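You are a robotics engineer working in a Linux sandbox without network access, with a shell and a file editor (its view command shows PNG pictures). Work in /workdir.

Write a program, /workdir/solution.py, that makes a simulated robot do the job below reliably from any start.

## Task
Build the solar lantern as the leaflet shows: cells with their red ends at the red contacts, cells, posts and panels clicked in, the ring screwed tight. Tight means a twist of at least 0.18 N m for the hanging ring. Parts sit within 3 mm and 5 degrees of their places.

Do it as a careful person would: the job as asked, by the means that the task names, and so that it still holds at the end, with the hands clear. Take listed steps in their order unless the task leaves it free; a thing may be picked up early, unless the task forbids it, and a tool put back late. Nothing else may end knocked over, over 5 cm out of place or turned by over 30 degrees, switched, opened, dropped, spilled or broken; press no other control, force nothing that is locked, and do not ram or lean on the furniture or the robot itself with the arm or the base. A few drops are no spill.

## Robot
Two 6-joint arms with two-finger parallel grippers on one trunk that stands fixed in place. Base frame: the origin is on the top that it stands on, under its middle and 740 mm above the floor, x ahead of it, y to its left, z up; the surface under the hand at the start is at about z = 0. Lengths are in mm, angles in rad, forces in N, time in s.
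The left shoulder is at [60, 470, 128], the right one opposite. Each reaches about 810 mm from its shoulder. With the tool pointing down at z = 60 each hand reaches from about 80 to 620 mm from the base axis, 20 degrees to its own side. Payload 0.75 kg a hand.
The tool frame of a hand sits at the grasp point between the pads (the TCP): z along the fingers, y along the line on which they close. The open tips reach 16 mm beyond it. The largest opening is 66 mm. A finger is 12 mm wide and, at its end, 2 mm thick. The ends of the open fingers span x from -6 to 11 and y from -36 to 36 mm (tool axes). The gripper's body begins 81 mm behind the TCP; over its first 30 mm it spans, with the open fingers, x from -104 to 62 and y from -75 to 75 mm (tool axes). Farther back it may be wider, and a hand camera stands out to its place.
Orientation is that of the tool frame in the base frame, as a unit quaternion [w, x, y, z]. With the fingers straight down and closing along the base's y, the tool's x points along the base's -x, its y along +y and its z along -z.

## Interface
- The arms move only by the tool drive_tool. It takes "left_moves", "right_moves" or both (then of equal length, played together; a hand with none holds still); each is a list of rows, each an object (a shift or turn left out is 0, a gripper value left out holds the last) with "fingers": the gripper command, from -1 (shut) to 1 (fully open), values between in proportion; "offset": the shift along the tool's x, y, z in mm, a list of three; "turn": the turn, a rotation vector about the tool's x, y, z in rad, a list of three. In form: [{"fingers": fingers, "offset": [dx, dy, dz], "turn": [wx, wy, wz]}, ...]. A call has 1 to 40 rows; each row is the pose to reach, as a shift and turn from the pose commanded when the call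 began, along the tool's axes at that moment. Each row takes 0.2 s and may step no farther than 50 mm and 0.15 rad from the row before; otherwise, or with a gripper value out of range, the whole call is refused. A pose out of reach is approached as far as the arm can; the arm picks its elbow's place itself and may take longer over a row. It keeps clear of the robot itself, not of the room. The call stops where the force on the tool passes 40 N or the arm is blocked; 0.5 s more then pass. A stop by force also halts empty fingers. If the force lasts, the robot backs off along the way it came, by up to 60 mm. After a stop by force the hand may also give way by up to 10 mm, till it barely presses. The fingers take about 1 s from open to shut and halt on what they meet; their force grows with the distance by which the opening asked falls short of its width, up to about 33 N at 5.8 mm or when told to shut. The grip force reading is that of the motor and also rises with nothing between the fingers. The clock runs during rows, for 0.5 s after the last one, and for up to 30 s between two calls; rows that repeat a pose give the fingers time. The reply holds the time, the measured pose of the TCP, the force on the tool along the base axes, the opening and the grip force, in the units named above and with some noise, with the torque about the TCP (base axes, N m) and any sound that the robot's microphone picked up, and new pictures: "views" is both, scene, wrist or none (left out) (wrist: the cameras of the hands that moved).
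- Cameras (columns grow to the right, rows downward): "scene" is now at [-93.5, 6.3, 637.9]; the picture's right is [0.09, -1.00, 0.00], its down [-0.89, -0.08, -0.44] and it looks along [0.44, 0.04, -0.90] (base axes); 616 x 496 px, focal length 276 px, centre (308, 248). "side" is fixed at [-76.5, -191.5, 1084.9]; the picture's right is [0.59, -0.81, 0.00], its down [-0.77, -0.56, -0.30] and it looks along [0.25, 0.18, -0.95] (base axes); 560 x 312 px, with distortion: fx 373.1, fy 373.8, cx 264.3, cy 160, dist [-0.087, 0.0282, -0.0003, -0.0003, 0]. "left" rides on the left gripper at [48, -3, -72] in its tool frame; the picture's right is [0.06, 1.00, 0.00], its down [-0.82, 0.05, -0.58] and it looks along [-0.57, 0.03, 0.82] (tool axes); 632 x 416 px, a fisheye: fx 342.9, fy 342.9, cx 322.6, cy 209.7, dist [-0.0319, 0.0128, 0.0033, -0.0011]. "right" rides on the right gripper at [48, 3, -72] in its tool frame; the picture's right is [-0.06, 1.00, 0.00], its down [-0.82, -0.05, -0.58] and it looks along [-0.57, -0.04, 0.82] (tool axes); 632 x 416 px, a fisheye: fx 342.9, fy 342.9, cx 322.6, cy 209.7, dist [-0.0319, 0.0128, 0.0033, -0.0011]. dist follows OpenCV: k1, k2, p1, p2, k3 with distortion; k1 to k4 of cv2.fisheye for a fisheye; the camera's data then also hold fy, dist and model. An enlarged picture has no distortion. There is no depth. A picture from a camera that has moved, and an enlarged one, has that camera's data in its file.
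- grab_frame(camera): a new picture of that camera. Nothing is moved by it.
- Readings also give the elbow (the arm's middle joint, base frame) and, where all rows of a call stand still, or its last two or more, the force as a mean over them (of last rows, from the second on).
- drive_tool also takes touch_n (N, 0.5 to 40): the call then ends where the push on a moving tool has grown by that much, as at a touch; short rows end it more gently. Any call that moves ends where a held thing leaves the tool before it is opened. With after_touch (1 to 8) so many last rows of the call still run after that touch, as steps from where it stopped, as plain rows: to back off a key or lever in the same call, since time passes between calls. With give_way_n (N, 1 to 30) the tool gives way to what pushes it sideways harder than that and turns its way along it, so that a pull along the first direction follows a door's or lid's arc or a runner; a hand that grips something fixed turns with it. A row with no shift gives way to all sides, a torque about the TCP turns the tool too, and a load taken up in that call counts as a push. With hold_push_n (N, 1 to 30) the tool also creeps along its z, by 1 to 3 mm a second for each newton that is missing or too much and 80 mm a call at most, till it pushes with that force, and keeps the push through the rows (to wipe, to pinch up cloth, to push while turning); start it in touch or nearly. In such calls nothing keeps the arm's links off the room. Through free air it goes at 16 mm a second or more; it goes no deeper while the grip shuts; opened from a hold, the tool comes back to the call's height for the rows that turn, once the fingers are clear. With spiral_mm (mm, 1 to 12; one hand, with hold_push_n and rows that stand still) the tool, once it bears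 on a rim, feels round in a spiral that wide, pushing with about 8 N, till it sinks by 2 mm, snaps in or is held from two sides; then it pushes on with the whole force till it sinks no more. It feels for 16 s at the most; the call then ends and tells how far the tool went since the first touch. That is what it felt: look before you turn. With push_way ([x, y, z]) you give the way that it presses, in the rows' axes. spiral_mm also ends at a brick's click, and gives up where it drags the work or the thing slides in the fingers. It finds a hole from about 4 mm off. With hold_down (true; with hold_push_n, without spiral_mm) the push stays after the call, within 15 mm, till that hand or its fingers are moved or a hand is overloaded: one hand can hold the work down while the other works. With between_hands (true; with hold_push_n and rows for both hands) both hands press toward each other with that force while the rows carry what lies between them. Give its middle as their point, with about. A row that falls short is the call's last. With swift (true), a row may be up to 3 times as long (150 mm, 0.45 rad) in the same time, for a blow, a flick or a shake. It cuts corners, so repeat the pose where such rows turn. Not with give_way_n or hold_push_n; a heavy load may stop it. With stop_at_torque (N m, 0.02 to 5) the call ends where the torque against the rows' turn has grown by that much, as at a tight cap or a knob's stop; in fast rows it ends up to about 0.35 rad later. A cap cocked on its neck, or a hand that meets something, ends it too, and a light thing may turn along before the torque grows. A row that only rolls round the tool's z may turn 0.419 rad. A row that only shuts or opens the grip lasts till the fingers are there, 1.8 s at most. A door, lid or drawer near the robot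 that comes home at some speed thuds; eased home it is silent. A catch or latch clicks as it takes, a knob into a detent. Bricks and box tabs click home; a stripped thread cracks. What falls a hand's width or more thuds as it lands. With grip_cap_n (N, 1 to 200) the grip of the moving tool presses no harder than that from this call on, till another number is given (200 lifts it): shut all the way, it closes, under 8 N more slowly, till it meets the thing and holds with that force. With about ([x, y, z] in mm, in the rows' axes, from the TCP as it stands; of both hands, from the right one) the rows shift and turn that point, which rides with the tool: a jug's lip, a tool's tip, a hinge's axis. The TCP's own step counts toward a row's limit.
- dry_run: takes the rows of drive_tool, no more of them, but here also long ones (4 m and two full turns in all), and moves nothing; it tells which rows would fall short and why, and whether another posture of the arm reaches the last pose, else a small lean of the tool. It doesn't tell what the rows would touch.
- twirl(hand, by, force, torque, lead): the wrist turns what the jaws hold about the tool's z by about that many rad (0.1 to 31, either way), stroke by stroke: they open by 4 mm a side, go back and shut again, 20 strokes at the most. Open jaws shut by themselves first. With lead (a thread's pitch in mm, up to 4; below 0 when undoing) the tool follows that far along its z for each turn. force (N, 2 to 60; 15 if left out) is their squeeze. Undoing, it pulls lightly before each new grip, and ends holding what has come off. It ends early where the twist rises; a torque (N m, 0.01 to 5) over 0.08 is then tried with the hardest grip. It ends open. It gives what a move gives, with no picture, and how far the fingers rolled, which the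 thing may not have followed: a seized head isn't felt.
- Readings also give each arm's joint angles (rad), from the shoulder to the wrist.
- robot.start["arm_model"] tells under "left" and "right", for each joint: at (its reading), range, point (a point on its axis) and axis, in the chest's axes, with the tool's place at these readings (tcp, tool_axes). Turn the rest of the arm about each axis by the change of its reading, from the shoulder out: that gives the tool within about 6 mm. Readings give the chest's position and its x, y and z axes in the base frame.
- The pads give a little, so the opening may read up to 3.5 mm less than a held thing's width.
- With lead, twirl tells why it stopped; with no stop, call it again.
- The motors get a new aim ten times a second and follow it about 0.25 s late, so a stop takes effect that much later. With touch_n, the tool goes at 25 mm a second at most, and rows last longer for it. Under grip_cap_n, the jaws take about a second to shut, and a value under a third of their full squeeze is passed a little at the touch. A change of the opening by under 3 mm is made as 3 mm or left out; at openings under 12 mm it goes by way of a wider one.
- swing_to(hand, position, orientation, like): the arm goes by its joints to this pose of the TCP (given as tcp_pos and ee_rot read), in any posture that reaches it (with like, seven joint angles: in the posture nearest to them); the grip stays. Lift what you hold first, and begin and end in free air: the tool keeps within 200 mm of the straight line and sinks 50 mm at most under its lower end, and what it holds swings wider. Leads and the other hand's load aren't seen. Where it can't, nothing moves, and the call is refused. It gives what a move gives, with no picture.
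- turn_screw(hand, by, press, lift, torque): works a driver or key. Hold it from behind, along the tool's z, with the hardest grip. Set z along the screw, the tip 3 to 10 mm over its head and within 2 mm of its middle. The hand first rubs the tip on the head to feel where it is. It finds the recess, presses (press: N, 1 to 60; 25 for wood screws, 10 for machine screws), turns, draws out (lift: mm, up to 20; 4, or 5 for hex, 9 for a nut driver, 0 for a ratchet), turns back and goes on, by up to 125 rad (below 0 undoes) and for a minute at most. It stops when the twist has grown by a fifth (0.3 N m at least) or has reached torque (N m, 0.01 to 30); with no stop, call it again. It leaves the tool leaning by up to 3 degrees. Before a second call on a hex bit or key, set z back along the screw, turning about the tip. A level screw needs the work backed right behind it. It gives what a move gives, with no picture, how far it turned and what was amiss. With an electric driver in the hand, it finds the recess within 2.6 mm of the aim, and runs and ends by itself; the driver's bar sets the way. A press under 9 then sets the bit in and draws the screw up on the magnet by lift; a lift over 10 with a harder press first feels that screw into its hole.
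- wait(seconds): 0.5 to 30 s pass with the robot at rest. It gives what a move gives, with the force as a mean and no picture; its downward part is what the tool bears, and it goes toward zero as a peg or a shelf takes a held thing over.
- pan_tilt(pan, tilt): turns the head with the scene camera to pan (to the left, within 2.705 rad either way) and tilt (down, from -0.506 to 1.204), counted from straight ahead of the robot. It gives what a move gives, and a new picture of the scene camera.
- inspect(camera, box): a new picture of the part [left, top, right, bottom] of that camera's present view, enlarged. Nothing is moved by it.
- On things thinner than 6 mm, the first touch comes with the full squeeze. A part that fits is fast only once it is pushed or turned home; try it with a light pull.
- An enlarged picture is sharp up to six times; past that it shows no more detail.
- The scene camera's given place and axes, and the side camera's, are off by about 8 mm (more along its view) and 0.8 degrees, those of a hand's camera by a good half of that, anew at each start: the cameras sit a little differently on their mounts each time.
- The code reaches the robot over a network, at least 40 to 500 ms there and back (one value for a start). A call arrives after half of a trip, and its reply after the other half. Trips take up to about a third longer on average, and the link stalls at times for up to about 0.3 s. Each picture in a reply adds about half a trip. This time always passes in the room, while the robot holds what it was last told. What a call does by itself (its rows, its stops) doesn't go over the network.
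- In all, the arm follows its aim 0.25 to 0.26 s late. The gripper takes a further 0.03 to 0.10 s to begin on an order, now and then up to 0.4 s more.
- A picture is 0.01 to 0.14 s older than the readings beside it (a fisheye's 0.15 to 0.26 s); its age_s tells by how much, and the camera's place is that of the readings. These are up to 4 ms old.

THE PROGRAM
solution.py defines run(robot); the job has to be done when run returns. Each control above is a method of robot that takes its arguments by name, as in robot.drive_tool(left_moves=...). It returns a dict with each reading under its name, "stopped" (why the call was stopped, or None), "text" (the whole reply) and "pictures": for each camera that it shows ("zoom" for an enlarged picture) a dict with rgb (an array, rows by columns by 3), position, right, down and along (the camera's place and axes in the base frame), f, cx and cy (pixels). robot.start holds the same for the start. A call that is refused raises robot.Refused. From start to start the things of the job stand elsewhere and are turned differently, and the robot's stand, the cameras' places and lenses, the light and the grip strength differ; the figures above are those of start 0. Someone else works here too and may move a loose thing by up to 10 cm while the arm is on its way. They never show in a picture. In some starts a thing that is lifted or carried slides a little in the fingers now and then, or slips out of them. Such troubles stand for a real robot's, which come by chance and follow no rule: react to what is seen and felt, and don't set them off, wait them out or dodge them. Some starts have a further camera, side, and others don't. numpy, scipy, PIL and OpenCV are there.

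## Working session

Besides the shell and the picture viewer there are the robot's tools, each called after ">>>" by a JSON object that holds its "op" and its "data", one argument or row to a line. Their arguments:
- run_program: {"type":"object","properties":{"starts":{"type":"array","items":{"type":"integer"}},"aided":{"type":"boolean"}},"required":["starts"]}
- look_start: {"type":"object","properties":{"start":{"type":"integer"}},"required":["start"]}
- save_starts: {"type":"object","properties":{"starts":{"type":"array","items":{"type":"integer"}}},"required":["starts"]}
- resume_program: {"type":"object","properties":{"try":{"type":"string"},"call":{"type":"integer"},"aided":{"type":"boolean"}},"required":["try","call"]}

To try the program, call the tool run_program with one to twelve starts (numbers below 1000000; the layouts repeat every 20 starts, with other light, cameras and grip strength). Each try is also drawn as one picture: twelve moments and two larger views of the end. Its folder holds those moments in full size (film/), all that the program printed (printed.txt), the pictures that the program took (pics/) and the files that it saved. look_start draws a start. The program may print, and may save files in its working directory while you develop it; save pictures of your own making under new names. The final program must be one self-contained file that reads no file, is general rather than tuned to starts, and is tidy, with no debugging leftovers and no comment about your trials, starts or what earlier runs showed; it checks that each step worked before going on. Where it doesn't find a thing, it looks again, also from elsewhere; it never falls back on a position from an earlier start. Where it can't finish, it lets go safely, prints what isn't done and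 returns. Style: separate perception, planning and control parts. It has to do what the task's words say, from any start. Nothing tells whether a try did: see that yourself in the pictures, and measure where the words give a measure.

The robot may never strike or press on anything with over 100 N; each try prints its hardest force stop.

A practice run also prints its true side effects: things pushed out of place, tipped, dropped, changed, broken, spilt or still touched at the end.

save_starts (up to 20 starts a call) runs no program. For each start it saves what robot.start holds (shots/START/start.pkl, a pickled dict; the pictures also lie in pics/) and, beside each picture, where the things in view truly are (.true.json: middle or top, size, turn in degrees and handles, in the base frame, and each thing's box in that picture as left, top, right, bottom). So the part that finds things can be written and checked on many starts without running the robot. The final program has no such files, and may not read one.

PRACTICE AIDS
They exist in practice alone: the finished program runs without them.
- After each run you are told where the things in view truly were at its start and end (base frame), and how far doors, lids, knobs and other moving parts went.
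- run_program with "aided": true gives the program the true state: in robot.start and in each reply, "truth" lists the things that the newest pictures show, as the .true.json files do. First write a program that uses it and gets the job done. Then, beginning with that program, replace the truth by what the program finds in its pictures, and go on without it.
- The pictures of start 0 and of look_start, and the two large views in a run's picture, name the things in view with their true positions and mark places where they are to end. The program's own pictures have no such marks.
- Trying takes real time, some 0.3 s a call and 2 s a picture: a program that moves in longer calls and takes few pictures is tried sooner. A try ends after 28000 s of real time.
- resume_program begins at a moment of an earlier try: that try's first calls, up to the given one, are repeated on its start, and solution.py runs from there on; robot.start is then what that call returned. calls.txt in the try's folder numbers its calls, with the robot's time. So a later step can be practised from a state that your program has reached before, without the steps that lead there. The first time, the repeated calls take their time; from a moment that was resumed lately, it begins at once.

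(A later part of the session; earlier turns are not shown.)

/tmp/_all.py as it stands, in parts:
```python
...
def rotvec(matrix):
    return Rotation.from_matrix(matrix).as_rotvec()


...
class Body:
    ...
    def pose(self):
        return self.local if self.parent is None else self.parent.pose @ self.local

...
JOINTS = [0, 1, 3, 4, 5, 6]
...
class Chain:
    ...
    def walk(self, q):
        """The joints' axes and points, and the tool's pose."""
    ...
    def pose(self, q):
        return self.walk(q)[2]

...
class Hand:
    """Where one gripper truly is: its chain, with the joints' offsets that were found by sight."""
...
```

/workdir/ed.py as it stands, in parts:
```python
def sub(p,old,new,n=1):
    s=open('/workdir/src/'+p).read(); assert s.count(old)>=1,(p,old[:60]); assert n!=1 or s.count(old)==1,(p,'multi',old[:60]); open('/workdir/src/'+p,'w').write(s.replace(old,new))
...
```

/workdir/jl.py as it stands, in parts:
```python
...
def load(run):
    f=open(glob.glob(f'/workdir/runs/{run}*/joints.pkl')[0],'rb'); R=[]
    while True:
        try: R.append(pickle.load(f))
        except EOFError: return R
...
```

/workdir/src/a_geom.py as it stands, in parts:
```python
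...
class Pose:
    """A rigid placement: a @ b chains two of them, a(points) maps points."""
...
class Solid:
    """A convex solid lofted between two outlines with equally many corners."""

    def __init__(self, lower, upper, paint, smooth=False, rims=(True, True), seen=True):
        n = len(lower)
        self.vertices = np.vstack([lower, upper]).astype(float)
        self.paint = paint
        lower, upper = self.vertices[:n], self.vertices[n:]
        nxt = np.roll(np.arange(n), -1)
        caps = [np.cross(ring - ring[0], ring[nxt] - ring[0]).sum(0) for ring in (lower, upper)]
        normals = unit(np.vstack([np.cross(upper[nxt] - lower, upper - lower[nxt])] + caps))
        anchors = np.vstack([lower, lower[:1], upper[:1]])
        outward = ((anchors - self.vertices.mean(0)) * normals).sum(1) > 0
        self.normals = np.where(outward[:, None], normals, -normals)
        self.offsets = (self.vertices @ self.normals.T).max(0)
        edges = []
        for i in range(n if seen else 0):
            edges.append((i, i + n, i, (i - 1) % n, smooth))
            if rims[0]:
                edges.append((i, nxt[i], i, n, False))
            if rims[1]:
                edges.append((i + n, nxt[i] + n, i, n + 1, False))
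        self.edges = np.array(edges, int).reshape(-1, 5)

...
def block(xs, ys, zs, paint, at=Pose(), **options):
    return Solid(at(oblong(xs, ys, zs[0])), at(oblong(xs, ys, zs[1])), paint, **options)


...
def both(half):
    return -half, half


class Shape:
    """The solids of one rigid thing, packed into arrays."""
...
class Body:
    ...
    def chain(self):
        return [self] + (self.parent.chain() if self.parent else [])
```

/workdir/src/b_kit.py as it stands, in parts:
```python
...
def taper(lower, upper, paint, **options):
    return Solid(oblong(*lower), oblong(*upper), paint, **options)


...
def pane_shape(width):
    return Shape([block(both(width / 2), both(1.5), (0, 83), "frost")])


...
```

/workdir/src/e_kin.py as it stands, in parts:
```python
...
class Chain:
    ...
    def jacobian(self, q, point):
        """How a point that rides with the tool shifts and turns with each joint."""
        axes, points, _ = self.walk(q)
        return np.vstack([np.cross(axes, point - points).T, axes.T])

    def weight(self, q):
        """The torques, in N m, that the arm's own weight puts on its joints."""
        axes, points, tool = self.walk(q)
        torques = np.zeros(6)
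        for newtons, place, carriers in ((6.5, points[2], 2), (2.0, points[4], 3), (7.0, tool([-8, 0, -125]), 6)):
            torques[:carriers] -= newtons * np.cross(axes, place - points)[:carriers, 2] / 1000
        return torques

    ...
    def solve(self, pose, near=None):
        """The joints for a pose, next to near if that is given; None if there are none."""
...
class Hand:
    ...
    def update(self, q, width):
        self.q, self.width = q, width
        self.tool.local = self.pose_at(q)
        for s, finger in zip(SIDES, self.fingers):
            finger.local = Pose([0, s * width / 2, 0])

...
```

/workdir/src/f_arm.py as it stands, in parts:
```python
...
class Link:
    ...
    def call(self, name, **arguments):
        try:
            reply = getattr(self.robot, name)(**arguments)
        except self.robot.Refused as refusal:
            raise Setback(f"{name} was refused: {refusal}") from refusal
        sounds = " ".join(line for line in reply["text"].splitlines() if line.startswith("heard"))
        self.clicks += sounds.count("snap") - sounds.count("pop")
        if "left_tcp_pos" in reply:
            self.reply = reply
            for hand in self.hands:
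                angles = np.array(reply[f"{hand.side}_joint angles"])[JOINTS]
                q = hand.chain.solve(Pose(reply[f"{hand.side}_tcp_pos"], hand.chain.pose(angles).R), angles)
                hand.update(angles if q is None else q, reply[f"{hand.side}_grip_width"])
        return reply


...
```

```bash
cd /workdir && for r in 21 27 28 29; do echo == $r; grep -h "=== STEP\|< trim\|< enter\|!" runs/030_start$r/log.txt | sed 's/  */ /g' | awk '/=== STEP/{printf "\n%s %s:",$5,$1} /< trim/{match($0,/point miss \[[^]]*\]/); s=substr($0,RSTART+11,RLENGTH-11); printf " %s%s",$1,s} /< enter/{printf " %s",$NF}' | cut -c1-260 | head -24; done
```

```text
== 21

0 [92: [135[ 0.21 -0.69 2.54] [140[ 0.35 -0.74 2.98] True
1 [150: [174[ 0.43 -0.78 3.11] True
2 [189: [215[-0.11 0.03 2.78] [218[-0.13 0.04 2.84] True
3 [235: [263[0.27 0.11 3.08] [268[ 0.18 -0.06 2.71] True
4 [281: [308[-0.3 -0.36 3.18] [312[-0.27 -0.3 3.97] True
5 [324: [355[-0.02 -0.22 3.7 ] True
6 [369: [395[ 0.54 -0.79 3.13] [408[ 0.88 -2.63 2.69] [419[-0.24 -0.92 2.85] True
7 [432: [457[ 0.48 -0.2 1.38] [460[ 0.09 -0.3 1.5 ] True
8 [472: [497[ 0.07 -0.7 2.05] True
9 [509: [541[0.26 0.5 3.39] [554[0.53 0.92 3.81] [567[-0.32 -0.93 4.65] False [577[-0.1 0.24 3.02] [581[-0.09 0.21 3.29] False [597[ 0.77 -1.84 4.8 ] [610[-0.41 -0.7 4.27] [623[-0.03 1.01 5.25] False
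9r1 [626:
9 [627: [644[0.04 0.41 3.6 ] [655[-0.41 0.33 3.78] [666[-0.44 -0.05 5.18] False [681[-0.17 0.18 4.25] [694[-0.2 0.39 4.09] [707[-0.05 -0.47 4.47] False [724[-0.38 1.57 3.68] [729[-0.36 0.15 4.52] [735[0.33 0.14 4.35] False
9r2 [738:
9 [739: [756[ 0.18 -0.29 3.01] [768[-0.02 -0.48 3.41] False [779[ 0.18 -0.28 4.29] [791[0.47 0.29 5.18] [798[0.34 0.14 5.15] False [817[0.18 1.18 2.57] [828[0.26 0.51 3.02] False
9r3 [831:
9 [832: [850[0.5 0.08 2.96] [863[ 0.72 -1.89 3.65] [871[-0.37 -0.21 3.46] False [879[0.1 0.23 2.9 ] [883[0.04 0.16 3.26] False [890[ 0.03 -0.01 4.6 ] [893[0.01 0.08 4.67] False
9r4 [896:
9 [897: [913[ 0.01 -0.43 2.09] [919[-0.19 0.06 1.99] [922[ 0.17 -0.02 2.3 ] False [933[0.07 0.47 3.94] [936[0.15 0.22 4.19] False [946[ 0.21 -0.22 4.47] [949[ 0.1 -0.09 4.47] False
9r5 [952:
9 [953: [965[0.09 0.26 3.38] False [973[0.21 0.14 3.75] [977[ 0.29 -0.14 4.35] False [991[ 0.59 -0.06 3.72] [1002[-0.3 -0.03 4.12] [1008[0.11 0.42 3.99] False
9r6 [1011:
9 [1012: [1035[-1.49 0.86 3.51] [1040[-0.32 0.16 3.41] [1052[0.44 0.22 3.71] False [1066[-0.38 0.04 3.57] [1071[-0.2 -0.36 3.75] False [1088[ 0.8 -0.29 4.91] [1098[0.14 0.36 4.96] False
9r7 [1101:
== 27

0 [91: [137[ 0.51 -0.68 3.76] [140[ 0.37 -0.59 3.75] True
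1 [156: [187[ 0.09 -0.81 2.83] [193[-0.08 -0.5 4.19] [199[-0.27 -0.29 2.88] True
2 [211:
2r1 [211:
2r2 [212:
2 [218: [247[-0.08 0.26 2.88] [251[0.06 0.06 2.49] True
3 [268: [301[-0.16 -0.74 3.17] [310[-0.49 -0.64 4.9 ] [316[ 0.07 -0.53 4.67] True
4 [330: [364[-0.13 -1.19 5.64] [368[-0.01 -0.52 6.16] True
5 [380: [410[ 0.68 -0.55 4.88] [422[ 0.9 -0.94 5.17] False [436[ 0.63 -0.96 3.71] [439[ 0.22 -0.53 3.9 ] True
6 [452: [476[-0.17 -0.19 1.77] [485[-0.3 -0.04 -0.27] [488[ 0.01 0.03 -0.09] True
7 [502: [526[0.19 0.24 0.2 ] [531[0.11 0.24 0.4 ] True
8 [545: [574[-0.38 -0.07 2.05] [580[-0.06 -0.27 2.4 ] True
9 [594:
9r1 [611:
9 [618:
9r2 [634:
9 [641:
9r3 [658:
9 [665:
9r4 [682:
9 [689:
9r5 [702:
9 [709:
== 28

0 [92: [135[ 0.28 -0.71 2.4 ] [143[ 0.35 -0.25 2.46] [146[ 0.13 -0.32 2.75] True
1 [163: [190[-0.17 -0.57 2.88] True
2 [202: [229[ 0.02 -0.44 2.6 ] [232[-0.01 -0.23 3.01] True
3 [249: [277[-0.37 0.11 3.37] [290[ 0.42 -1.52 5.15] [303[0.68 0.36 6.32] True
4 [317: [342[ 0. -0.1 4.19] [346[-0.3 -0.33 4.26] True
5 [358: [390[ 0.06 -0.09 3.09] [394[-0. -0.38 3.72] True
6 [406: [433[ 0.17 -0.51 1.7 ] [436[ 0.15 -0.56 2.03] True
7 [449: [481[-0.83 1.34 2.02] [490[-0.04 -0.12 2.69] [495[ 0.58 -0.57 2.86] True
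8 [508: [540[-0.12 -0.27 2.95] [552[ 0.02 -1.09 3.26] [558[ 0.04 -0.63 3.49] True
9 [572: [602[ 0.13 -0.41 6.14] [615[-0.7 0.33 6.78] [623[ 0.32 -0.23 6.48] True
10 [636:
10r1 [647:
10 [648:
10r2 [648:
10 [649:
10r3 [649:
10 [650:
10r4 [650:
10 [651:
10r5 [651:
10 [652:
10r6 [652:
10 [653:
== 29

0 [92: [141[ 0.01 -0.29 3.78] [152[ 0.78 -0.49 4.37] [159[ 0.23 -0.76 4.51] True
1 [176: [201[ 0.2 -0.31 2.29] [204[-0.1 -0.48 2.25] True
2 [215:
2r1 [221:
2 [227: [258[-0.17 -0.29 3.41] [261[-0.19 -0.3 3.46] True
3 [278: [311[ 0.19 -1.24 3.47] [320[ 0.23 -0.66 2.42] [324[ 0.23 -0.2 2.62] True
4 [338: [370[ 0.25 -0.55 2.41] [373[ 0.02 -0.23 2.65] True
5 [385: [411[ 0.55 -0.4 5.26] [418[ 0.49 -0.77 3.87] [431[ 0.09 -1.5 4.52] True
6 [444: [470[-0.05 -0.03 2.08] [477[ 0.06 -0.41 2.24] True
7 [490: [521[-1.09 -0.68 1.46] [534[0.42 0.43 1.9 ] [546[-0.28 -0.7 2.27] True
8 [559: [586[-0.05 -1.14 3.59] [595[-0.19 -0.47 4.44] [605[ 0.7 -1.15 4.24] True
9 [618:
9r1 [634:
9 [641: [662[ 0.11 -0.1 4.34] True
10 [674:
10r1 [690:
10 [697: [726[-0.25 0.46 2.97] [731[-0.1 -0.28 3.5 ] [742[-0.41 0.17 3.72] False [755[-0.08 -0.49 4.2 ] False [771[ 0.61 -1.26 2.83] [781[0.44 0.31 3.55] [788[0.32 0.11 3.62] False
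10r2 [791:
10 [792: [811[-0.24 -0.57 3.18] [816[-0.2 0.22 3.47] True
11 [828: [858[ 0.1 0.35 -0.12] [867[ 0.33 -0.25 -0.05] [870[ 0.03 -0. 0.07] True
12 [892: [917[0.16 0.42 2.11] True
13 [948: [983[ 0.49 -0.84 4.46] [987[ 0.07 -0.53 4.63] True
14 [1047: [1068[ 0.12 -0.14 2.1 ] True
```

```bash
cd /workdir && cat jl.py t_j.py | head -60; ls runs | tr '\n' ' '; find runs -name "*.pkl" | grep -v state | head -20; head -c 600 runs/030_start21/calls.txt
```

```text
import pickle,numpy as np,glob
np.set_printoptions(precision=1,suppress=True,linewidth=200)
def load(run):
    f=open(glob.glob(f'/workdir/runs/{run}*/joints.pkl')[0],'rb'); R=[]
    while True:
        try: R.append(pickle.load(f))
        except EOFError: return R
Q=0.001534; J=[0,1,3,4,5,6]
exec(open('/workdir/dev.py').read()); exec(open('/workdir/jl.py').read())
S=pickle.load(open('shots/6/start.pkl','rb')); H={s:Hand(s,S) for s in('left','right')}
R=load('014'); R=R[-63:]
a0=R[0]['aims'][-1]
for r in R:
    c=H[r['side']].chain; q=np.round(np.array(r['raw'])[J]/Q)*Q
    tau=c.jacobian(q,c.pose(q).p).T@np.r_[np.array(r['F'])/1000,r['T']]
    est=q-tau/STIFFNESS-c.weight(q)/STIFFNESS
    print((r['aims'][-1]-a0)/Q,'q',(q-a0)/Q,'est-aim',(est-r['aims'][-1])/Q)
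002_start4 003_start4 004_start4 005_start23 005_start4 006_start23 006_start4 007_start4 008_start11 008_start13 008_start16 008_start2 008_start3 008_start5 009_start2 009_start3 010_start25 010_start31 011_start3 012_start3 012_start6 013_start6 014_start6 015_start6 016_start6 017_start6 018_start3 018_start6 019_start6 020_start6 021_start6 022_start6 023_start6 024_start0 024_start10 024_start12 024_start17 025_start6 026_start0 026_start10 026_start12 026_start17 027_start0 028_start0 029_start0 030_start21 030_start27 030_start28 030_start29 runs/014_start6/joints.pkl
runs/010_start25/bench.pkl
runs/008_start16/tiles.pkl
runs/018_start3/joints.pkl
runs/015_start6/joints.pkl
runs/016_start6/joints.pkl
runs/009_start3/bench.pkl
runs/006_start23/fr.pkl
runs/024_start10/joints.pkl
runs/008_start13/tiles.pkl
runs/008_start3/tiles.pkl
runs/024_start12/joints.pkl
runs/019_start6/joints.pkl
runs/008_start5/tiles.pkl
runs/022_start6/joints.pkl
runs/021_start6/joints.pkl
runs/003_start4/log.pkl
runs/017_start6/joints.pkl
runs/004_start4/idx.pkl
runs/004_start4/log.pkl
1 0.9 s swing_to
2 5.0 s drive_tool
3 6.0 s swing_to
4 8.8 s drive_tool
5 10.2 s pan_tilt
6 10.7 s grab_frame
7 11.2 s inspect
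8 11.6 s inspect
9 12.1 s inspect
10 24.1 s inspect
11 24.6 s inspect
12 25.1 s inspect
13 25.8 s grab_frame
14 29.6 s wait
15 29.9 s grab_frame
16 35.6 s drive_tool
17 35.9 s grab_frame
18 37.3 s wait
19 37.6 s grab_frame
20 39.3 s wait
21 39.6 s inspect
22 43.8 s drive_tool
23 45.1 s wait
24 45.4 s grab_frame
25 47.1 s wait
26 47.4 s inspect
27 51.4 s drive_tool
28 52.7 s wait
29 53.0 s grab_frame
30 54.6 s wait
31 55.0 s inspect
32 59.1 s drive_tool
33 60.4 s wait
3
```

```bash
cd /workdir && cat > t_n.py <<'E'
exec(open('/workdir/dev.py').read()); exec(open('/workdir/jl.py').read())
np.set_printoptions(precision=2)
R=load('024_start12'); print(len(R),{k:(v if k!='aims' else '') for k,v in R[50].items()})
S=pickle.load(open('shots/12/start.pkl','rb')); H={s:Hand(s,S) for s in('left','right')}
raw=np.array([r['raw'] for r in R])[:,J]
print('frac',np.std((raw/Q+.5)%1-.5,axis=0), 'uniform',.289, 'rounding',.289/1.534)
E
python3 t_n.py; grep -n "joint angles" -r runs/003_start4/printed.txt | head -3
```

```text
8:left_joint angles: [0.557, 0.134, 0.0, 1.447, -0.002, 1.585, 0.553]
16:right_joint angles: [1.087, -0.159, 0.0, 1.681, 0.003, 1.656, 1.084]
30:left_joint angles: [0.977, -0.332, 0.0, 1.822, -0.002, 1.67, 0.976]Traceback (most recent call last):
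  File "/workdir/t_n.py", line 3, in <module>
    R=load('024_start12'); print(len(R),{k:(v if k!='aims' else '') for k,v in R[50].items()})
                                                                               ~^^^^
IndexError: list index out of range
```

```bash
cd /workdir && ls -la runs/*/joints.pkl; sed -i "s/load('024_start12')/load('019')/" t_n.py; python3 t_n.py; sed -n 1,22p runs/003_start4/printed.txt
```

```text
-rw-r--r-- 1 agent agent  13297 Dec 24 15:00 runs/013_start6/joints.pkl
-rw-r--r-- 1 agent agent  76977 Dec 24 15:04 runs/014_start6/joints.pkl
-rw-r--r-- 1 agent agent 298328 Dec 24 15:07 runs/015_start6/joints.pkl
-rw-r--r-- 1 agent agent 209204 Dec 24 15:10 runs/016_start6/joints.pkl
-rw-r--r-- 1 agent agent  71647 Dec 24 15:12 runs/017_start6/joints.pkl
-rw-r--r-- 1 agent agent  85213 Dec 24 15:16 runs/018_start3/joints.pkl
-rw-r--r-- 1 agent agent  90638 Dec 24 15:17 runs/018_start6/joints.pkl
-rw-r--r-- 1 agent agent 388581 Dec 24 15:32 runs/019_start6/joints.pkl
-rw-r--r-- 1 agent agent  41370 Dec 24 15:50 runs/021_start6/joints.pkl
-rw-r--r-- 1 agent agent  80150 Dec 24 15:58 runs/022_start6/joints.pkl
-rw-r--r-- 1 agent agent  23399 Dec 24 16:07 runs/023_start6/joints.pkl
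-rw-r--r-- 1 agent agent 355184 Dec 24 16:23 runs/024_start0/joints.pkl
-rw-r--r-- 1 agent agent  53541 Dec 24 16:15 runs/024_start10/joints.pkl
-rw-r--r-- 1 agent agent   2883 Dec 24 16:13 runs/024_start12/joints.pkl
-rw-r--r-- 1 agent agent 430706 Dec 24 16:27 runs/024_start17/joints.pkl
322 {'call': 259, 'side': 'right', 'q0': array([ 1.38,  0.47,  1.34, -0.25,  1.04,  0.78]), 'a0': array([ 1.38,  0.44,  1.33, -0.26,  1.04,  0.77]), 'aims': '', 'q': array([ 0.64, -0.1 ,  2.13, -0.01,  1.34, -0.1 ]), 'way': array([-1.,  1.,  1.,  1., -1.,  1.]), 'bias': array([[ 0., -0., -0.,  0., -0., -0.],
       [ 0.,  0.,  0., -0.,  0.,  0.]]), 'sag': array([ 0.  ,  0.01,  0.01, -0.  , -0.  ,  0.  ]), 'F': [-0.2, 0.0, 3.3], 'T': [-0.02, 0.13, 0.08], 'raw': [0.637, -0.101, 0.0, 2.129, -0.007, 1.339, -0.099], 'load': None}
frac [0.29 0.29 0.29 0.29 0.29 0.29] uniform 0.289 rounding 0.18839634941329855
clock: 2.1
left_tcp_pos: [395.3, 261.7, 214.5]
left_ee_rot: [-0.009, 0.001, 1.0, 0.007]
left_force: [-4.1, 2.2, -2.1]
left_torque: [-0.09, -0.04, -0.03]
left_grip_width: 66.0
left_grasp_force: 0.0
left_joint angles: [0.557, 0.134, 0.0, 1.447, -0.002, 1.585, 0.553]
left_elbow: [144.1, 418.1, 417.1]
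right_tcp_pos: [200.9, -200.7, 248.7]
right_ee_rot: [-0.01, -0.001, 1.0, -0.016]
right_force: [1.8, 1.9, -3.5]
right_torque: [0.07, -0.03, 0.08]
right_grip_width: 66.0
right_grasp_force: 0.1
right_joint angles: [1.087, -0.159, 0.0, 1.681, 0.003, 1.656, 1.084]
right_elbow: [64.9, -459.9, 434.0]
chest position: [-0.2, 0.1, 128.0]
chest axes: [[1.0, 0.0, 0.0], [0.0, 1.0, 0.0], [0.0, 0.0, 1.0]]
head pan, tilt: [-0.003, 1.201]
(array([  0.9,  -0.7, -11.3]), array([-1.83,  1.15,  0.11]))
(array([ 2.6, -0.7, -3.9]), array([ 0.92,  0.46, -0.23]))
```

```bash
cd /workdir && cat > t_n.py <<'E'
exec(open('/workdir/dev.py').read())
np.set_printoptions(precision=2)
L=pickle.load(open('runs/004_start4/log.pkl','rb')); print(type(L),len(L)); x=L[5]; print(type(x)); 
def show(x,d=0):
    if isinstance(x,dict): print(list(x.keys()))
    elif isinstance(x,(list,tuple)): 
        for y in x[:4]: show(y)
    else: print(str(x)[:100])
show(x)
E
python3 t_n.py
```

```text
<class 'list'> 171
<class 'tuple'>
inspect
['camera', 'box']
['stopped', 'text', '4.74 times; it has an f, cx and cy of its own']
['zoom']
```

```bash
cd /workdir && cat > t_n.py <<'E'
exec(open('/workdir/dev.py').read())
np.set_printoptions(precision=2)
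L=pickle.load(open('runs/004_start4/log.pkl','rb'))
S=pickle.load(open('shots/4/start.pkl','rb')); H={s:Hand(s,S) for s in('left','right')}
for side in H:
    c=H[side].chain; rows=[]; last=None; Qs=[]
    for n,k,r,_ in L:
        if 'left_tcp_pos' not in r: continue
        q=np.array(r[side+'_joint angles'])[JOINTS]
        if last is not None and np.abs(q-last).max()<.004: continue
        last=q; P=c.pose(q); w,*v=r[side+'_ee_rot']; Re=Rotation.from_quat([*v,w]).as_matrix()
        rows.append(np.r_[P.p-r[side+'_tcp_pos'],rotvec(P.R@Re.T)*1e3,c.walk(q)[1][2]-r[side+'_elbow'],np.array(r['chest position'])-[0,0,128]]); Qs.append(q)
    rows=np.array(rows); print(side,len(rows)); print(rows.mean(0)); print(rows.std(0)); print(rows[:14])
    Qs=np.array(Qs)
    for step in (0.001534,):
        print([round(abs(np.exp(2j*np.pi*Qs[:,j]/step).mean()),2) for j in range(6)])
E
python3 t_n.py
```

```text
Traceback (most recent call last):
  File "/workdir/t_n.py", line 7, in <module>
    for n,k,r,_ in L:
        ^^^^^^^
ValueError: too many values to unpack (expected 4)
```

```bash
cd /workdir && sed -i 's/for n,k,r,_ in L/for n,k,r,*_ in L/' t_n.py; python3 t_n.py
```

```text
left 31
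[-0.28  0.03 -0.06  0.1  -0.03 -0.39 -0.22  0.02  0.07 -0.2   0.1   0.  ]
[0.22 0.18 0.29 1.29 1.09 1.17 0.28 0.41 0.25 0.   0.   0.  ]
[[-0.58  0.28  0.11  0.54  1.02 -1.22 -0.16 -0.35  0.26 -0.2   0.1   0.  ]
 [-0.07 -0.39  0.09 -1.85 -0.7  -0.65  0.02  0.63  0.37 -0.2   0.1   0.  ]
 [-0.11  0.04 -0.28 -0.21  0.57 -0.93 -0.13 -0.07  0.19 -0.2   0.1   0.  ]
 [-0.05 -0.07  0.65 -2.08 -2.28  1.58 -0.08  0.8   0.03 -0.2   0.1   0.  ]
 [-0.02 -0.04 -0.38  1.29 -0.76 -0.44 -0.4   0.1  -0.11 -0.2   0.1   0.  ]
 [-0.17 -0.11 -0.45  0.74 -0.75 -0.67  0.08 -0.15  0.11 -0.2   0.1   0.  ]
 [-0.34  0.26 -0.23 -1.25  0.58  0.61 -0.04  0.19  0.02 -0.2   0.1   0.  ]
 [-0.29  0.24  0.37  1.23 -0.54 -0.75 -0.04  0.19  0.02 -0.2   0.1   0.  ]
 [-0.44 -0.09  0.07 -1.55  0.35  0.1  -0.69  0.07  0.34 -0.2   0.1   0.  ]
 [-0.38  0.2  -0.09  1.7  -0.01  1.22 -0.57 -0.43  0.01 -0.2   0.1   0.  ]
 [-0.29  0.11 -0.15 -0.77  0.5  -1.34 -0.37  0.67  0.11 -0.2   0.1   0.  ]
 [-0.02 -0.09 -0.46  0.31  1.33  0.98 -0.68 -0.54  0.41 -0.2   0.1   0.  ]
 [-0.25  0.12 -0.23  0.52  1.83  1.05 -0.18 -0.6   0.2  -0.2   0.1   0.  ]
 [-0.06 -0.22  0.04 -1.39  1.25  1.1  -0.32 -0.23 -0.03 -0.2   0.1   0.  ]]
[np.float64(0.15), np.float64(0.12), np.float64(0.08), np.float64(0.63), np.float64(0.1), np.float64(0.12)]
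right 64
[-0.16  0.17  0.02  0.2  -0.05  0.08 -0.21  0.04 -0.   -0.2   0.1   0.  ]
[0.21 0.23 0.25 1.06 1.03 1.02 0.28 0.32 0.3  0.   0.02 0.  ]
[[-0.42  0.1  -0.47 -0.85  2.05  1.52  0.27  0.1  -0.15 -0.2   0.1   0.  ]
 [-0.24  0.06  0.3   1.5   0.18 -0.31 -0.53  0.18 -0.16 -0.2   0.1   0.  ]
 [ 0.01  0.08  0.38  2.61 -0.37  0.51 -0.2  -0.44  0.33 -0.2   0.1   0.  ]
 [-0.26  0.41  0.19  1.23 -0.03  0.66 -0.7  -0.15  0.16 -0.2   0.1   0.  ]
 [-0.    0.14  0.41  1.1   1.14 -0.53 -0.42 -0.25  0.16 -0.2   0.1   0.  ]
 [-0.3   0.06  0.05  0.45  0.42 -0.51 -0.13 -0.11 -0.17 -0.2   0.1   0.  ]
 [ 0.09  0.52 -0.14  0.    0.1   1.31  0.08  0.18 -0.15 -0.2   0.1   0.  ]
 [ 0.28  0.11  0.09  1.07  0.28 -0.95 -0.06  0.24  0.42 -0.2   0.1   0.  ]
 [ 0.11  0.26  0.49  0.87 -1.5   0.39 -0.12 -0.02 -0.23 -0.2   0.1   0.  ]
 [ 0.01  0.14  0.09  0.25  1.28  0.45 -0.12 -0.02 -0.23 -0.2   0.1   0.  ]
 [ 0.08 -0.08 -0.17 -0.49  1.39  0.39  0.04  0.51  0.01 -0.2   0.1   0.  ]
 [-0.2  -0.15  0.34  0.03  0.27  0.81 -0.26 -0.39  0.21 -0.2   0.1   0.  ]
 [-0.58  0.22 -0.35 -0.65 -1.35  0.21 -0.11  0.35  0.31 -0.2   0.1   0.  ]
 [-0.28 -0.    0.24 -0.22 -0.96 -0.67 -0.44 -0.59 -0.19 -0.2   0.1   0.  ]]
[np.float64(0.11), np.float64(0.06), np.float64(0.03), np.float64(0.26), np.float64(0.15), np.float64(0.09)]
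```

```bash
cd /workdir && cat > t_n.py <<'E'
exec(open('/workdir/jl.py').read())
R=load('024_start17'); n=0
for a,b in zip(R,R[1:]):
    if a['side']==b['side'] and np.abs(b['aims'][-1]-b['a0'])[:3].max()<.002 and len(b['aims'])<=3:
        n+=1
        if n<45: print(b['call'],'daim',(b['aims'][-1]-b['a0'])*1e3,'draw',(np.array(b['raw'])-a['raw'])[J]*1e3,'dq',(b['q']-b['q0'])*1e3,'q-raw',(b['q']-np.array(b['raw'])[J])*1e3)
E
python3 t_n.py | sed 's/  */ /g; s/\[ /[/g'
```

```text
134 daim [0. 0. 0. 0.2 -0.8 -0.6] draw [0. 0. 0. 0. 0. 0.] dq [0.1 0.1 -0.5 -0.2 0.4 0.3] q-raw [-1.3 -0.3 1.3 0.8 -0.5 -2. ]
135 daim [0. 0. 0. -0.7 0.7 0. ] draw [0. 0. 0. -7. 0. -2.] dq [0.4 1. -2.6 -7.7 1.4 -0.7] q-raw [-0.9 0.6 -1.3 0.1 0.9 -0.8]
136 daim [0. 0. 0. -4.5 3.6 0. ] draw [0. 0. 0. 0. -2. 2.] dq [0.2 -0.4 0.7 0. -2.3 2.2] q-raw [-0.7 0.2 -0.6 0.1 0.6 -0.6]
177 daim [0. 0. 0. -5.3 15.2 0. ] draw [0. 0. 5. -4. 3. 0.] dq [0.2 -2.1 9.4 -3.8 0.7 0.7] q-raw [-0.2 -1.4 4.1 0. -2.7 0.3]
178 daim [0. 0. 0. 1.8 -16.1 0. ] draw [0. 0. 4. 0. -14. 0.] dq [-0.5 1.6 -1.2 -0.4 -10.5 -1.2] q-raw [-0.7 0.2 -1.1 -0.4 0.8 -0.9]
179 daim [0. 0. 0. 0. 8.6 0. ] draw [0. -1. 0. -1. 2. 0.] dq [-0.2 -1.6 2.8 -1. -0.2 0.2] q-raw [-0.9 -0.4 1.7 -0.4 -1.4 -0.7]
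180 daim [0. 0. 0. 3.4 -2.6 0. ] draw [0. 0. 0. 3. 7. 0.] dq [0.2 -0.8 2.3 3.2 5.6 0.4] q-raw [-0.8 -1.2 4. -0.2 -2.8 -0.3]
181 daim [0. 0. 0. -1.6 -9.6 0. ] draw [0. 0. 0. 0. -9. 0.] dq [-0.2 -0.1 -1.1 -0.1 -7.9 -0.4] q-raw [-0.9 -1.3 2.9 -0.3 -1.7 -0.7]
182 daim [0. 0. 0. 0. 8.4 0. ] draw [0. 0. 0. -2. 5. 0.] dq [0.5 0.6 -0.8 -1.8 5.3 0.5] q-raw [-0.5 -0.8 2.2 -0.1 -1.4 -0.2]
186 daim [0. 0. 0. 2.2 -1.5 0. ] draw [0. 0. 0. 0. 0. 0.] dq [-0. -0.2 -0.3 -0. 0.5 -0.1] q-raw [-0.4 -0.6 0.4 -0.2 0.1 -0.5]
187 daim [0. 0. 0. -0. 0. 0.] draw [0. 0. 0. 0. 0. 0.] dq [0. 0. 0. 0. 0. 0.] q-raw [-0.4 -0.6 0.4 -0.2 0.1 -0.5]
188 daim [0. 0. 0. 0. 0. 0.] draw [0. 0. 0. 0. 0. 0.] dq [-0. -0.1 -0.2 -0. 0.3 -0. ] q-raw [-0.4 -0.7 0.3 -0.2 0.3 -0.5]
189 daim [0. 0. 0. -0. 0. 0.] draw [0. -2. 0. 0. 0. 0.] dq [-0. -2.3 3.1 0.1 -2.8 0.5] q-raw [-0.4 -0.9 3.4 -0.1 -2.5 0. ]
190 daim [0. 0. 0. 0.1 0. 0. ] draw [0. 0. 0. 0. 0. 0.] dq [-0. -0.1 -0.2 -0. 0.3 -0. ] q-raw [-0.4 -1. 3.2 -0.1 -2.2 -0. ]
191 daim [0. 0. 0. -0. 0. 0.] draw [0. 0. 0. 0. 0. 0.] dq [0. 0. 0. 0. 0. 0.] q-raw [-0.4 -1. 3.2 -0.1 -2.2 -0. ]
241 daim [0. 0. 0. 3.6 -2.9 0. ] draw [0. 0. 0. -2. 0. 0.] dq [0.3 0.2 -0.8 -2.2 0.4 0.5] q-raw [-0.2 -0.9 1.8 0.3 -0.8 -0.6]
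242 daim [0. 0. 0. -1. 0.8 0. ] draw [0. 0. 0. -2. 2. 0.] dq [0.2 0.8 -2.4 -2.4 3.4 0.9] q-raw [0. -0.1 -0.5 -0.2 0.6 0.3]
243 daim [0. 0. 0. -1.3 2.8 0. ] draw [0. 0. 0. 0. 0. 0.] dq [0.1 0.2 -0.6 -0.1 0.4 0.3] q-raw [0.1 0.1 -1.2 -0.3 1. 0.6]
244 daim [0. 0. 0. -0.4 0.7 0. ] draw [0. 0. 0. 0. 0. 0.] dq [0. 0. 0. 0. 0. 0.] q-raw [0.1 0.1 -1.2 -0.3 1. 0.6]
245 daim [0. 0. 0. 0. 0. 0.] draw [0. 0. 0. 0. 0. 0.] dq [0. 0. 0. 0. 0. 0.] q-raw [0.1 0.1 -1.2 -0.3 1. 0.6]
246 daim [0. 0. 0. 0. 0. 0.] draw [0. 0. 0. 0. -2. 0.] dq [0.2 -1.1 2.1 0.2 -3. -0.2] q-raw [0.3 -1. 0.9 -0.1 0. 0.3]
247 daim [0. 0. 0. 0.2 -2.7 0. ] draw [0. 0. 0. 0. 0. 0.] dq [-0. -0.1 -0.1 -0.1 0.3 0.1] q-raw [0.3 -1.2 0.8 -0.2 0.3 0.5]
248 daim [0. 0. 0. -0. 0.2 0. ] draw [0. 0. 0. 0. 0. 0.] dq [0. 0. 0. 0. 0. 0.] q-raw [0.3 -1.2 0.8 -0.2 0.3 0.5]
249 daim [0. 0. 0. 0. 0. 0.] draw [0. 0. 0. 0. 0. 0.] dq [0.1 0.2 -0.6 -0.1 0.4 0.3] q-raw [0.4 -1. 0.2 -0.3 0.7 0.8]
284 daim [0. 0. 0. 0.8 0. 0. ] draw [0. 0. 0. 0. 0. 0.] dq [-0.2 0.1 -0.6 0. 0.4 -0.2] q-raw [-0.9 -1.1 2. 0.1 -1. -0.8]
285 daim [0. 0. 0. 0.4 0. 0. ] draw [0. 0. -1. 0. 0. 0.] dq [-0. -0.8 1. -0. -1.2 0.1] q-raw [-0.9 -1.9 4. 0.1 -2.2 -0.6]
286 daim [0. 0. 0. -0. 0. 0.] draw [0. 0. 0. 0. 0. 0.] dq [0. 0. -0.4 0. 0.4 -0. ] q-raw [-0.9 -1.9 3.6 0.1 -1.8 -0.7]
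287 daim [0. 0. 0. 0. 0. 0.] draw [0. 0. 0. 0. 0. 0.] dq [-0.2 0.1 -0.2 0. 0. -0.2] q-raw [-1.1 -1.8 3.5 0.2 -1.8 -0.9]
288 daim [0. 0. 0. 0.4 0. 0. ] draw [-2. 0. 0. 0. 0. 0.] dq [0.2 0.2 -0.7 -0.4 0.7 2.1] q-raw [1.1 -1.6 2.8 -0.2 -1.1 1.2]
292 daim [0. 0. 0. -0.2 3.2 0. ] draw [0. 0. 0. 0. 2. 0.] dq [-0.5 2.9 -5.5 0.1 4.5 -0.8] q-raw [0.6 1.4 -3.1 -0.1 1.7 0.4]
293 daim [0. 0. 0. 2.6 5.2 0. ] draw [0. 0. 0. -4. 12. 0.] dq [0.9 -0.5 1.4 -4.1 11.2 1. ] q-raw [1.5 0.9 -1.7 -0.2 1. 1.4]
294 daim [0. 0. 0. -2. -9.3 0. ] draw [2. 0. 0. 2. -14. 0.] dq [-0.6 0.6 -0.7 2.5 -14.1 -2.6] q-raw [-1.2 1.4 -2.4 0.2 0.9 -1.3]
295 daim [0. 0. 0. 0.3 8.6 0. ] draw [0. 0. 0. -2. 6. 0.] dq [0.2 -2.5 4. -2. 4.5 0.3] q-raw [-1. -1.1 1.6 0.2 -0.6 -0.9]
296 daim [0. 0. 0. 0.6 -11.9 0. ] draw [0. 0. 0. 0. -4. 0.] dq [0.1 0.9 -1. -0. -4. 0.1] q-raw [-0.9 -0.2 0.6 0.2 -0.6 -0.9]
297 daim [0. 0. 0. -0.1 4.2 0. ] draw [0. 0. 0. 0. 0. 0.] dq [0.3 0.4 -0.9 -0. 0.6 0.2] q-raw [-0.7 0.2 -0.3 0.1 -0. -0.7]
301 daim [0. 0. 0. -2.5 6.8 0. ] draw [0. 0. 0. 0. -2. 0.] dq [0.3 -1.4 2.4 -0.1 -3. 0.4] q-raw [-0.4 -1.2 2.1 0.1 -1. -0.3]
302 daim [0. 0. 0. 0. -2.3 0. ] draw [0. 0. 0. -1. 2. 0.] dq [0.5 0.4 -0.7 -1.1 2.4 0.4] q-raw [0.1 -0.8 1.4 -0. -0.6 0.1]
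337 daim [0. 0. 0. 0. 2.7 0. ] draw [0. 0. 0. 0. -5. 0.] dq [0.4 -0.1 -0.5 -0.1 -4.4 0.4] q-raw [1. -0.1 -1.1 -0.1 1.3 0.8]
338 daim [0. 0. 0. 0. -0.6 0. ] draw [0. 0. 0. 0. 0. 0.] dq [-0. -0.4 1. -0. -0.6 0. ] q-raw [0.9 -0.5 -0.1 -0.1 0.7 0.8]
342 daim [0. 0. 0. 0. -1.4 0. ] draw [0. -2. 2. 0. 0. 0.] dq [-0. -0.4 0.6 0. -0.2 -0. ] q-raw [0.8 0.7 -0.9 -0.1 0.2 0.8]
414 daim [0. 0. 0. -0.3 -1. 0. ] draw [0. 0. 0. 0. 0. 0.] dq [-0. -0. -0.3 0. 0.3 -0. ] q-raw [-0.7 -1.3 1.9 -0. -0.6 -0.7]
415 daim [0. 0. 0. 0. 0. 0.] draw [0. 0. 0. -2. 0. 0.] dq [0.8 0.4 -0.9 -2. 0.6 0.8] q-raw [0.1 -0.9 1. 0. -0.1 0.1]
419 daim [0. 0. 0. -0.7 -3.4 10.4] draw [0. -2. 0. 0. -3. 7.] dq [-0.5 0.2 -1.3 -0. -1.9 6.4] q-raw [-0.4 -0.4 2.2 -0. -1.8 -0.4]
420 daim [0. 0. 0. 0. 1.7 -2.9] draw [0. 0. 0. 0. 0. 0.] dq [0.2 -0.1 0.1 0. -0. 0.2] q-raw [-0.2 -0.5 2.3 -0. -1.8 -0.2]
```

```bash
cd /workdir && cat ed.py && python3 - <<'E'
from ed import *
sub('f_arm.py','''                angles = np.array(reply[f"{hand.side}_joint angles"])[JOINTS]
                q = hand.chain.solve(Pose(reply[f"{hand.side}_tcp_pos"], hand.chain.pose(angles).R), angles)
                hand.update(angles if q is None else q, reply[f"{hand.side}_grip_width"])
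''','''                angles = np.array(reply[f"{hand.side}_joint angles"])[JOINTS]
                hand.update(hand.chain.sharpened(angles, reply[f"{hand.side}_tcp_pos"]), reply[f"{hand.side}_grip_width"])
''')
sub('e_kin.py','''    def weight(self, q):''','''    def sharpened(self, q, tcp):
        """The joints' coarse readings, changed by as little as makes them agree with the tool's finer one."""
        return q + np.linalg.pinv(self.jacobian(q, np.array(tcp))[:3]) @ (tcp - self.pose(q).p)

    def weight(self, q):''')
# pane model
sub('b_kit.py','''    return Shape([block(both(width / 2), both(1.5), (0, 83), "frost")])''',
'''    full, blunt = (both(width / 2), both(1.5)), (both(width / 2 - 0.75), both(0.75))
    return Shape([block(*full, (3, 80), "frost"), taper((*full, 80), (*blunt, 83), "frost", smooth=True, rims=(False, "soft")),
                  taper((*blunt, 0), (*full, 3), "frost", smooth=True, rims=("soft", False))])''')
sub('a_geom.py','''edges.append((i, nxt[i], i, n, False))''','''edges.append((i, nxt[i], i, n, rims[0] == "soft"))''')
sub('a_geom.py','''edges.append((i + n, nxt[i] + n, i, n + 1, False))''','''edges.append((i + n, nxt[i] + n, i, n + 1, rims[1] == "soft"))''')
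sub('a_geom.py','''    """A convex solid lofted between two outlines with equally many corners."""
''','''    """A convex solid lofted between two outlines with equally many corners.

    The edges of smooth sides and of soft rims show only against what lies behind them."""
''')
E
```

```text
def sub(p,old,new,n=1):
    s=open('/workdir/src/'+p).read(); assert s.count(old)>=1,(p,old[:60]); assert n!=1 or s.count(old)==1,(p,'multi',old[:60]); open('/workdir/src/'+p,'w').write(s.replace(old,new))
def between(p,a,b,new):
    s=open('/workdir/src/'+p).read(); i=s.index(a); j=s.index(b,i) if b else len(s); open('/workdir/src/'+p,'w').write(s[:i]+new+s[j:])
```

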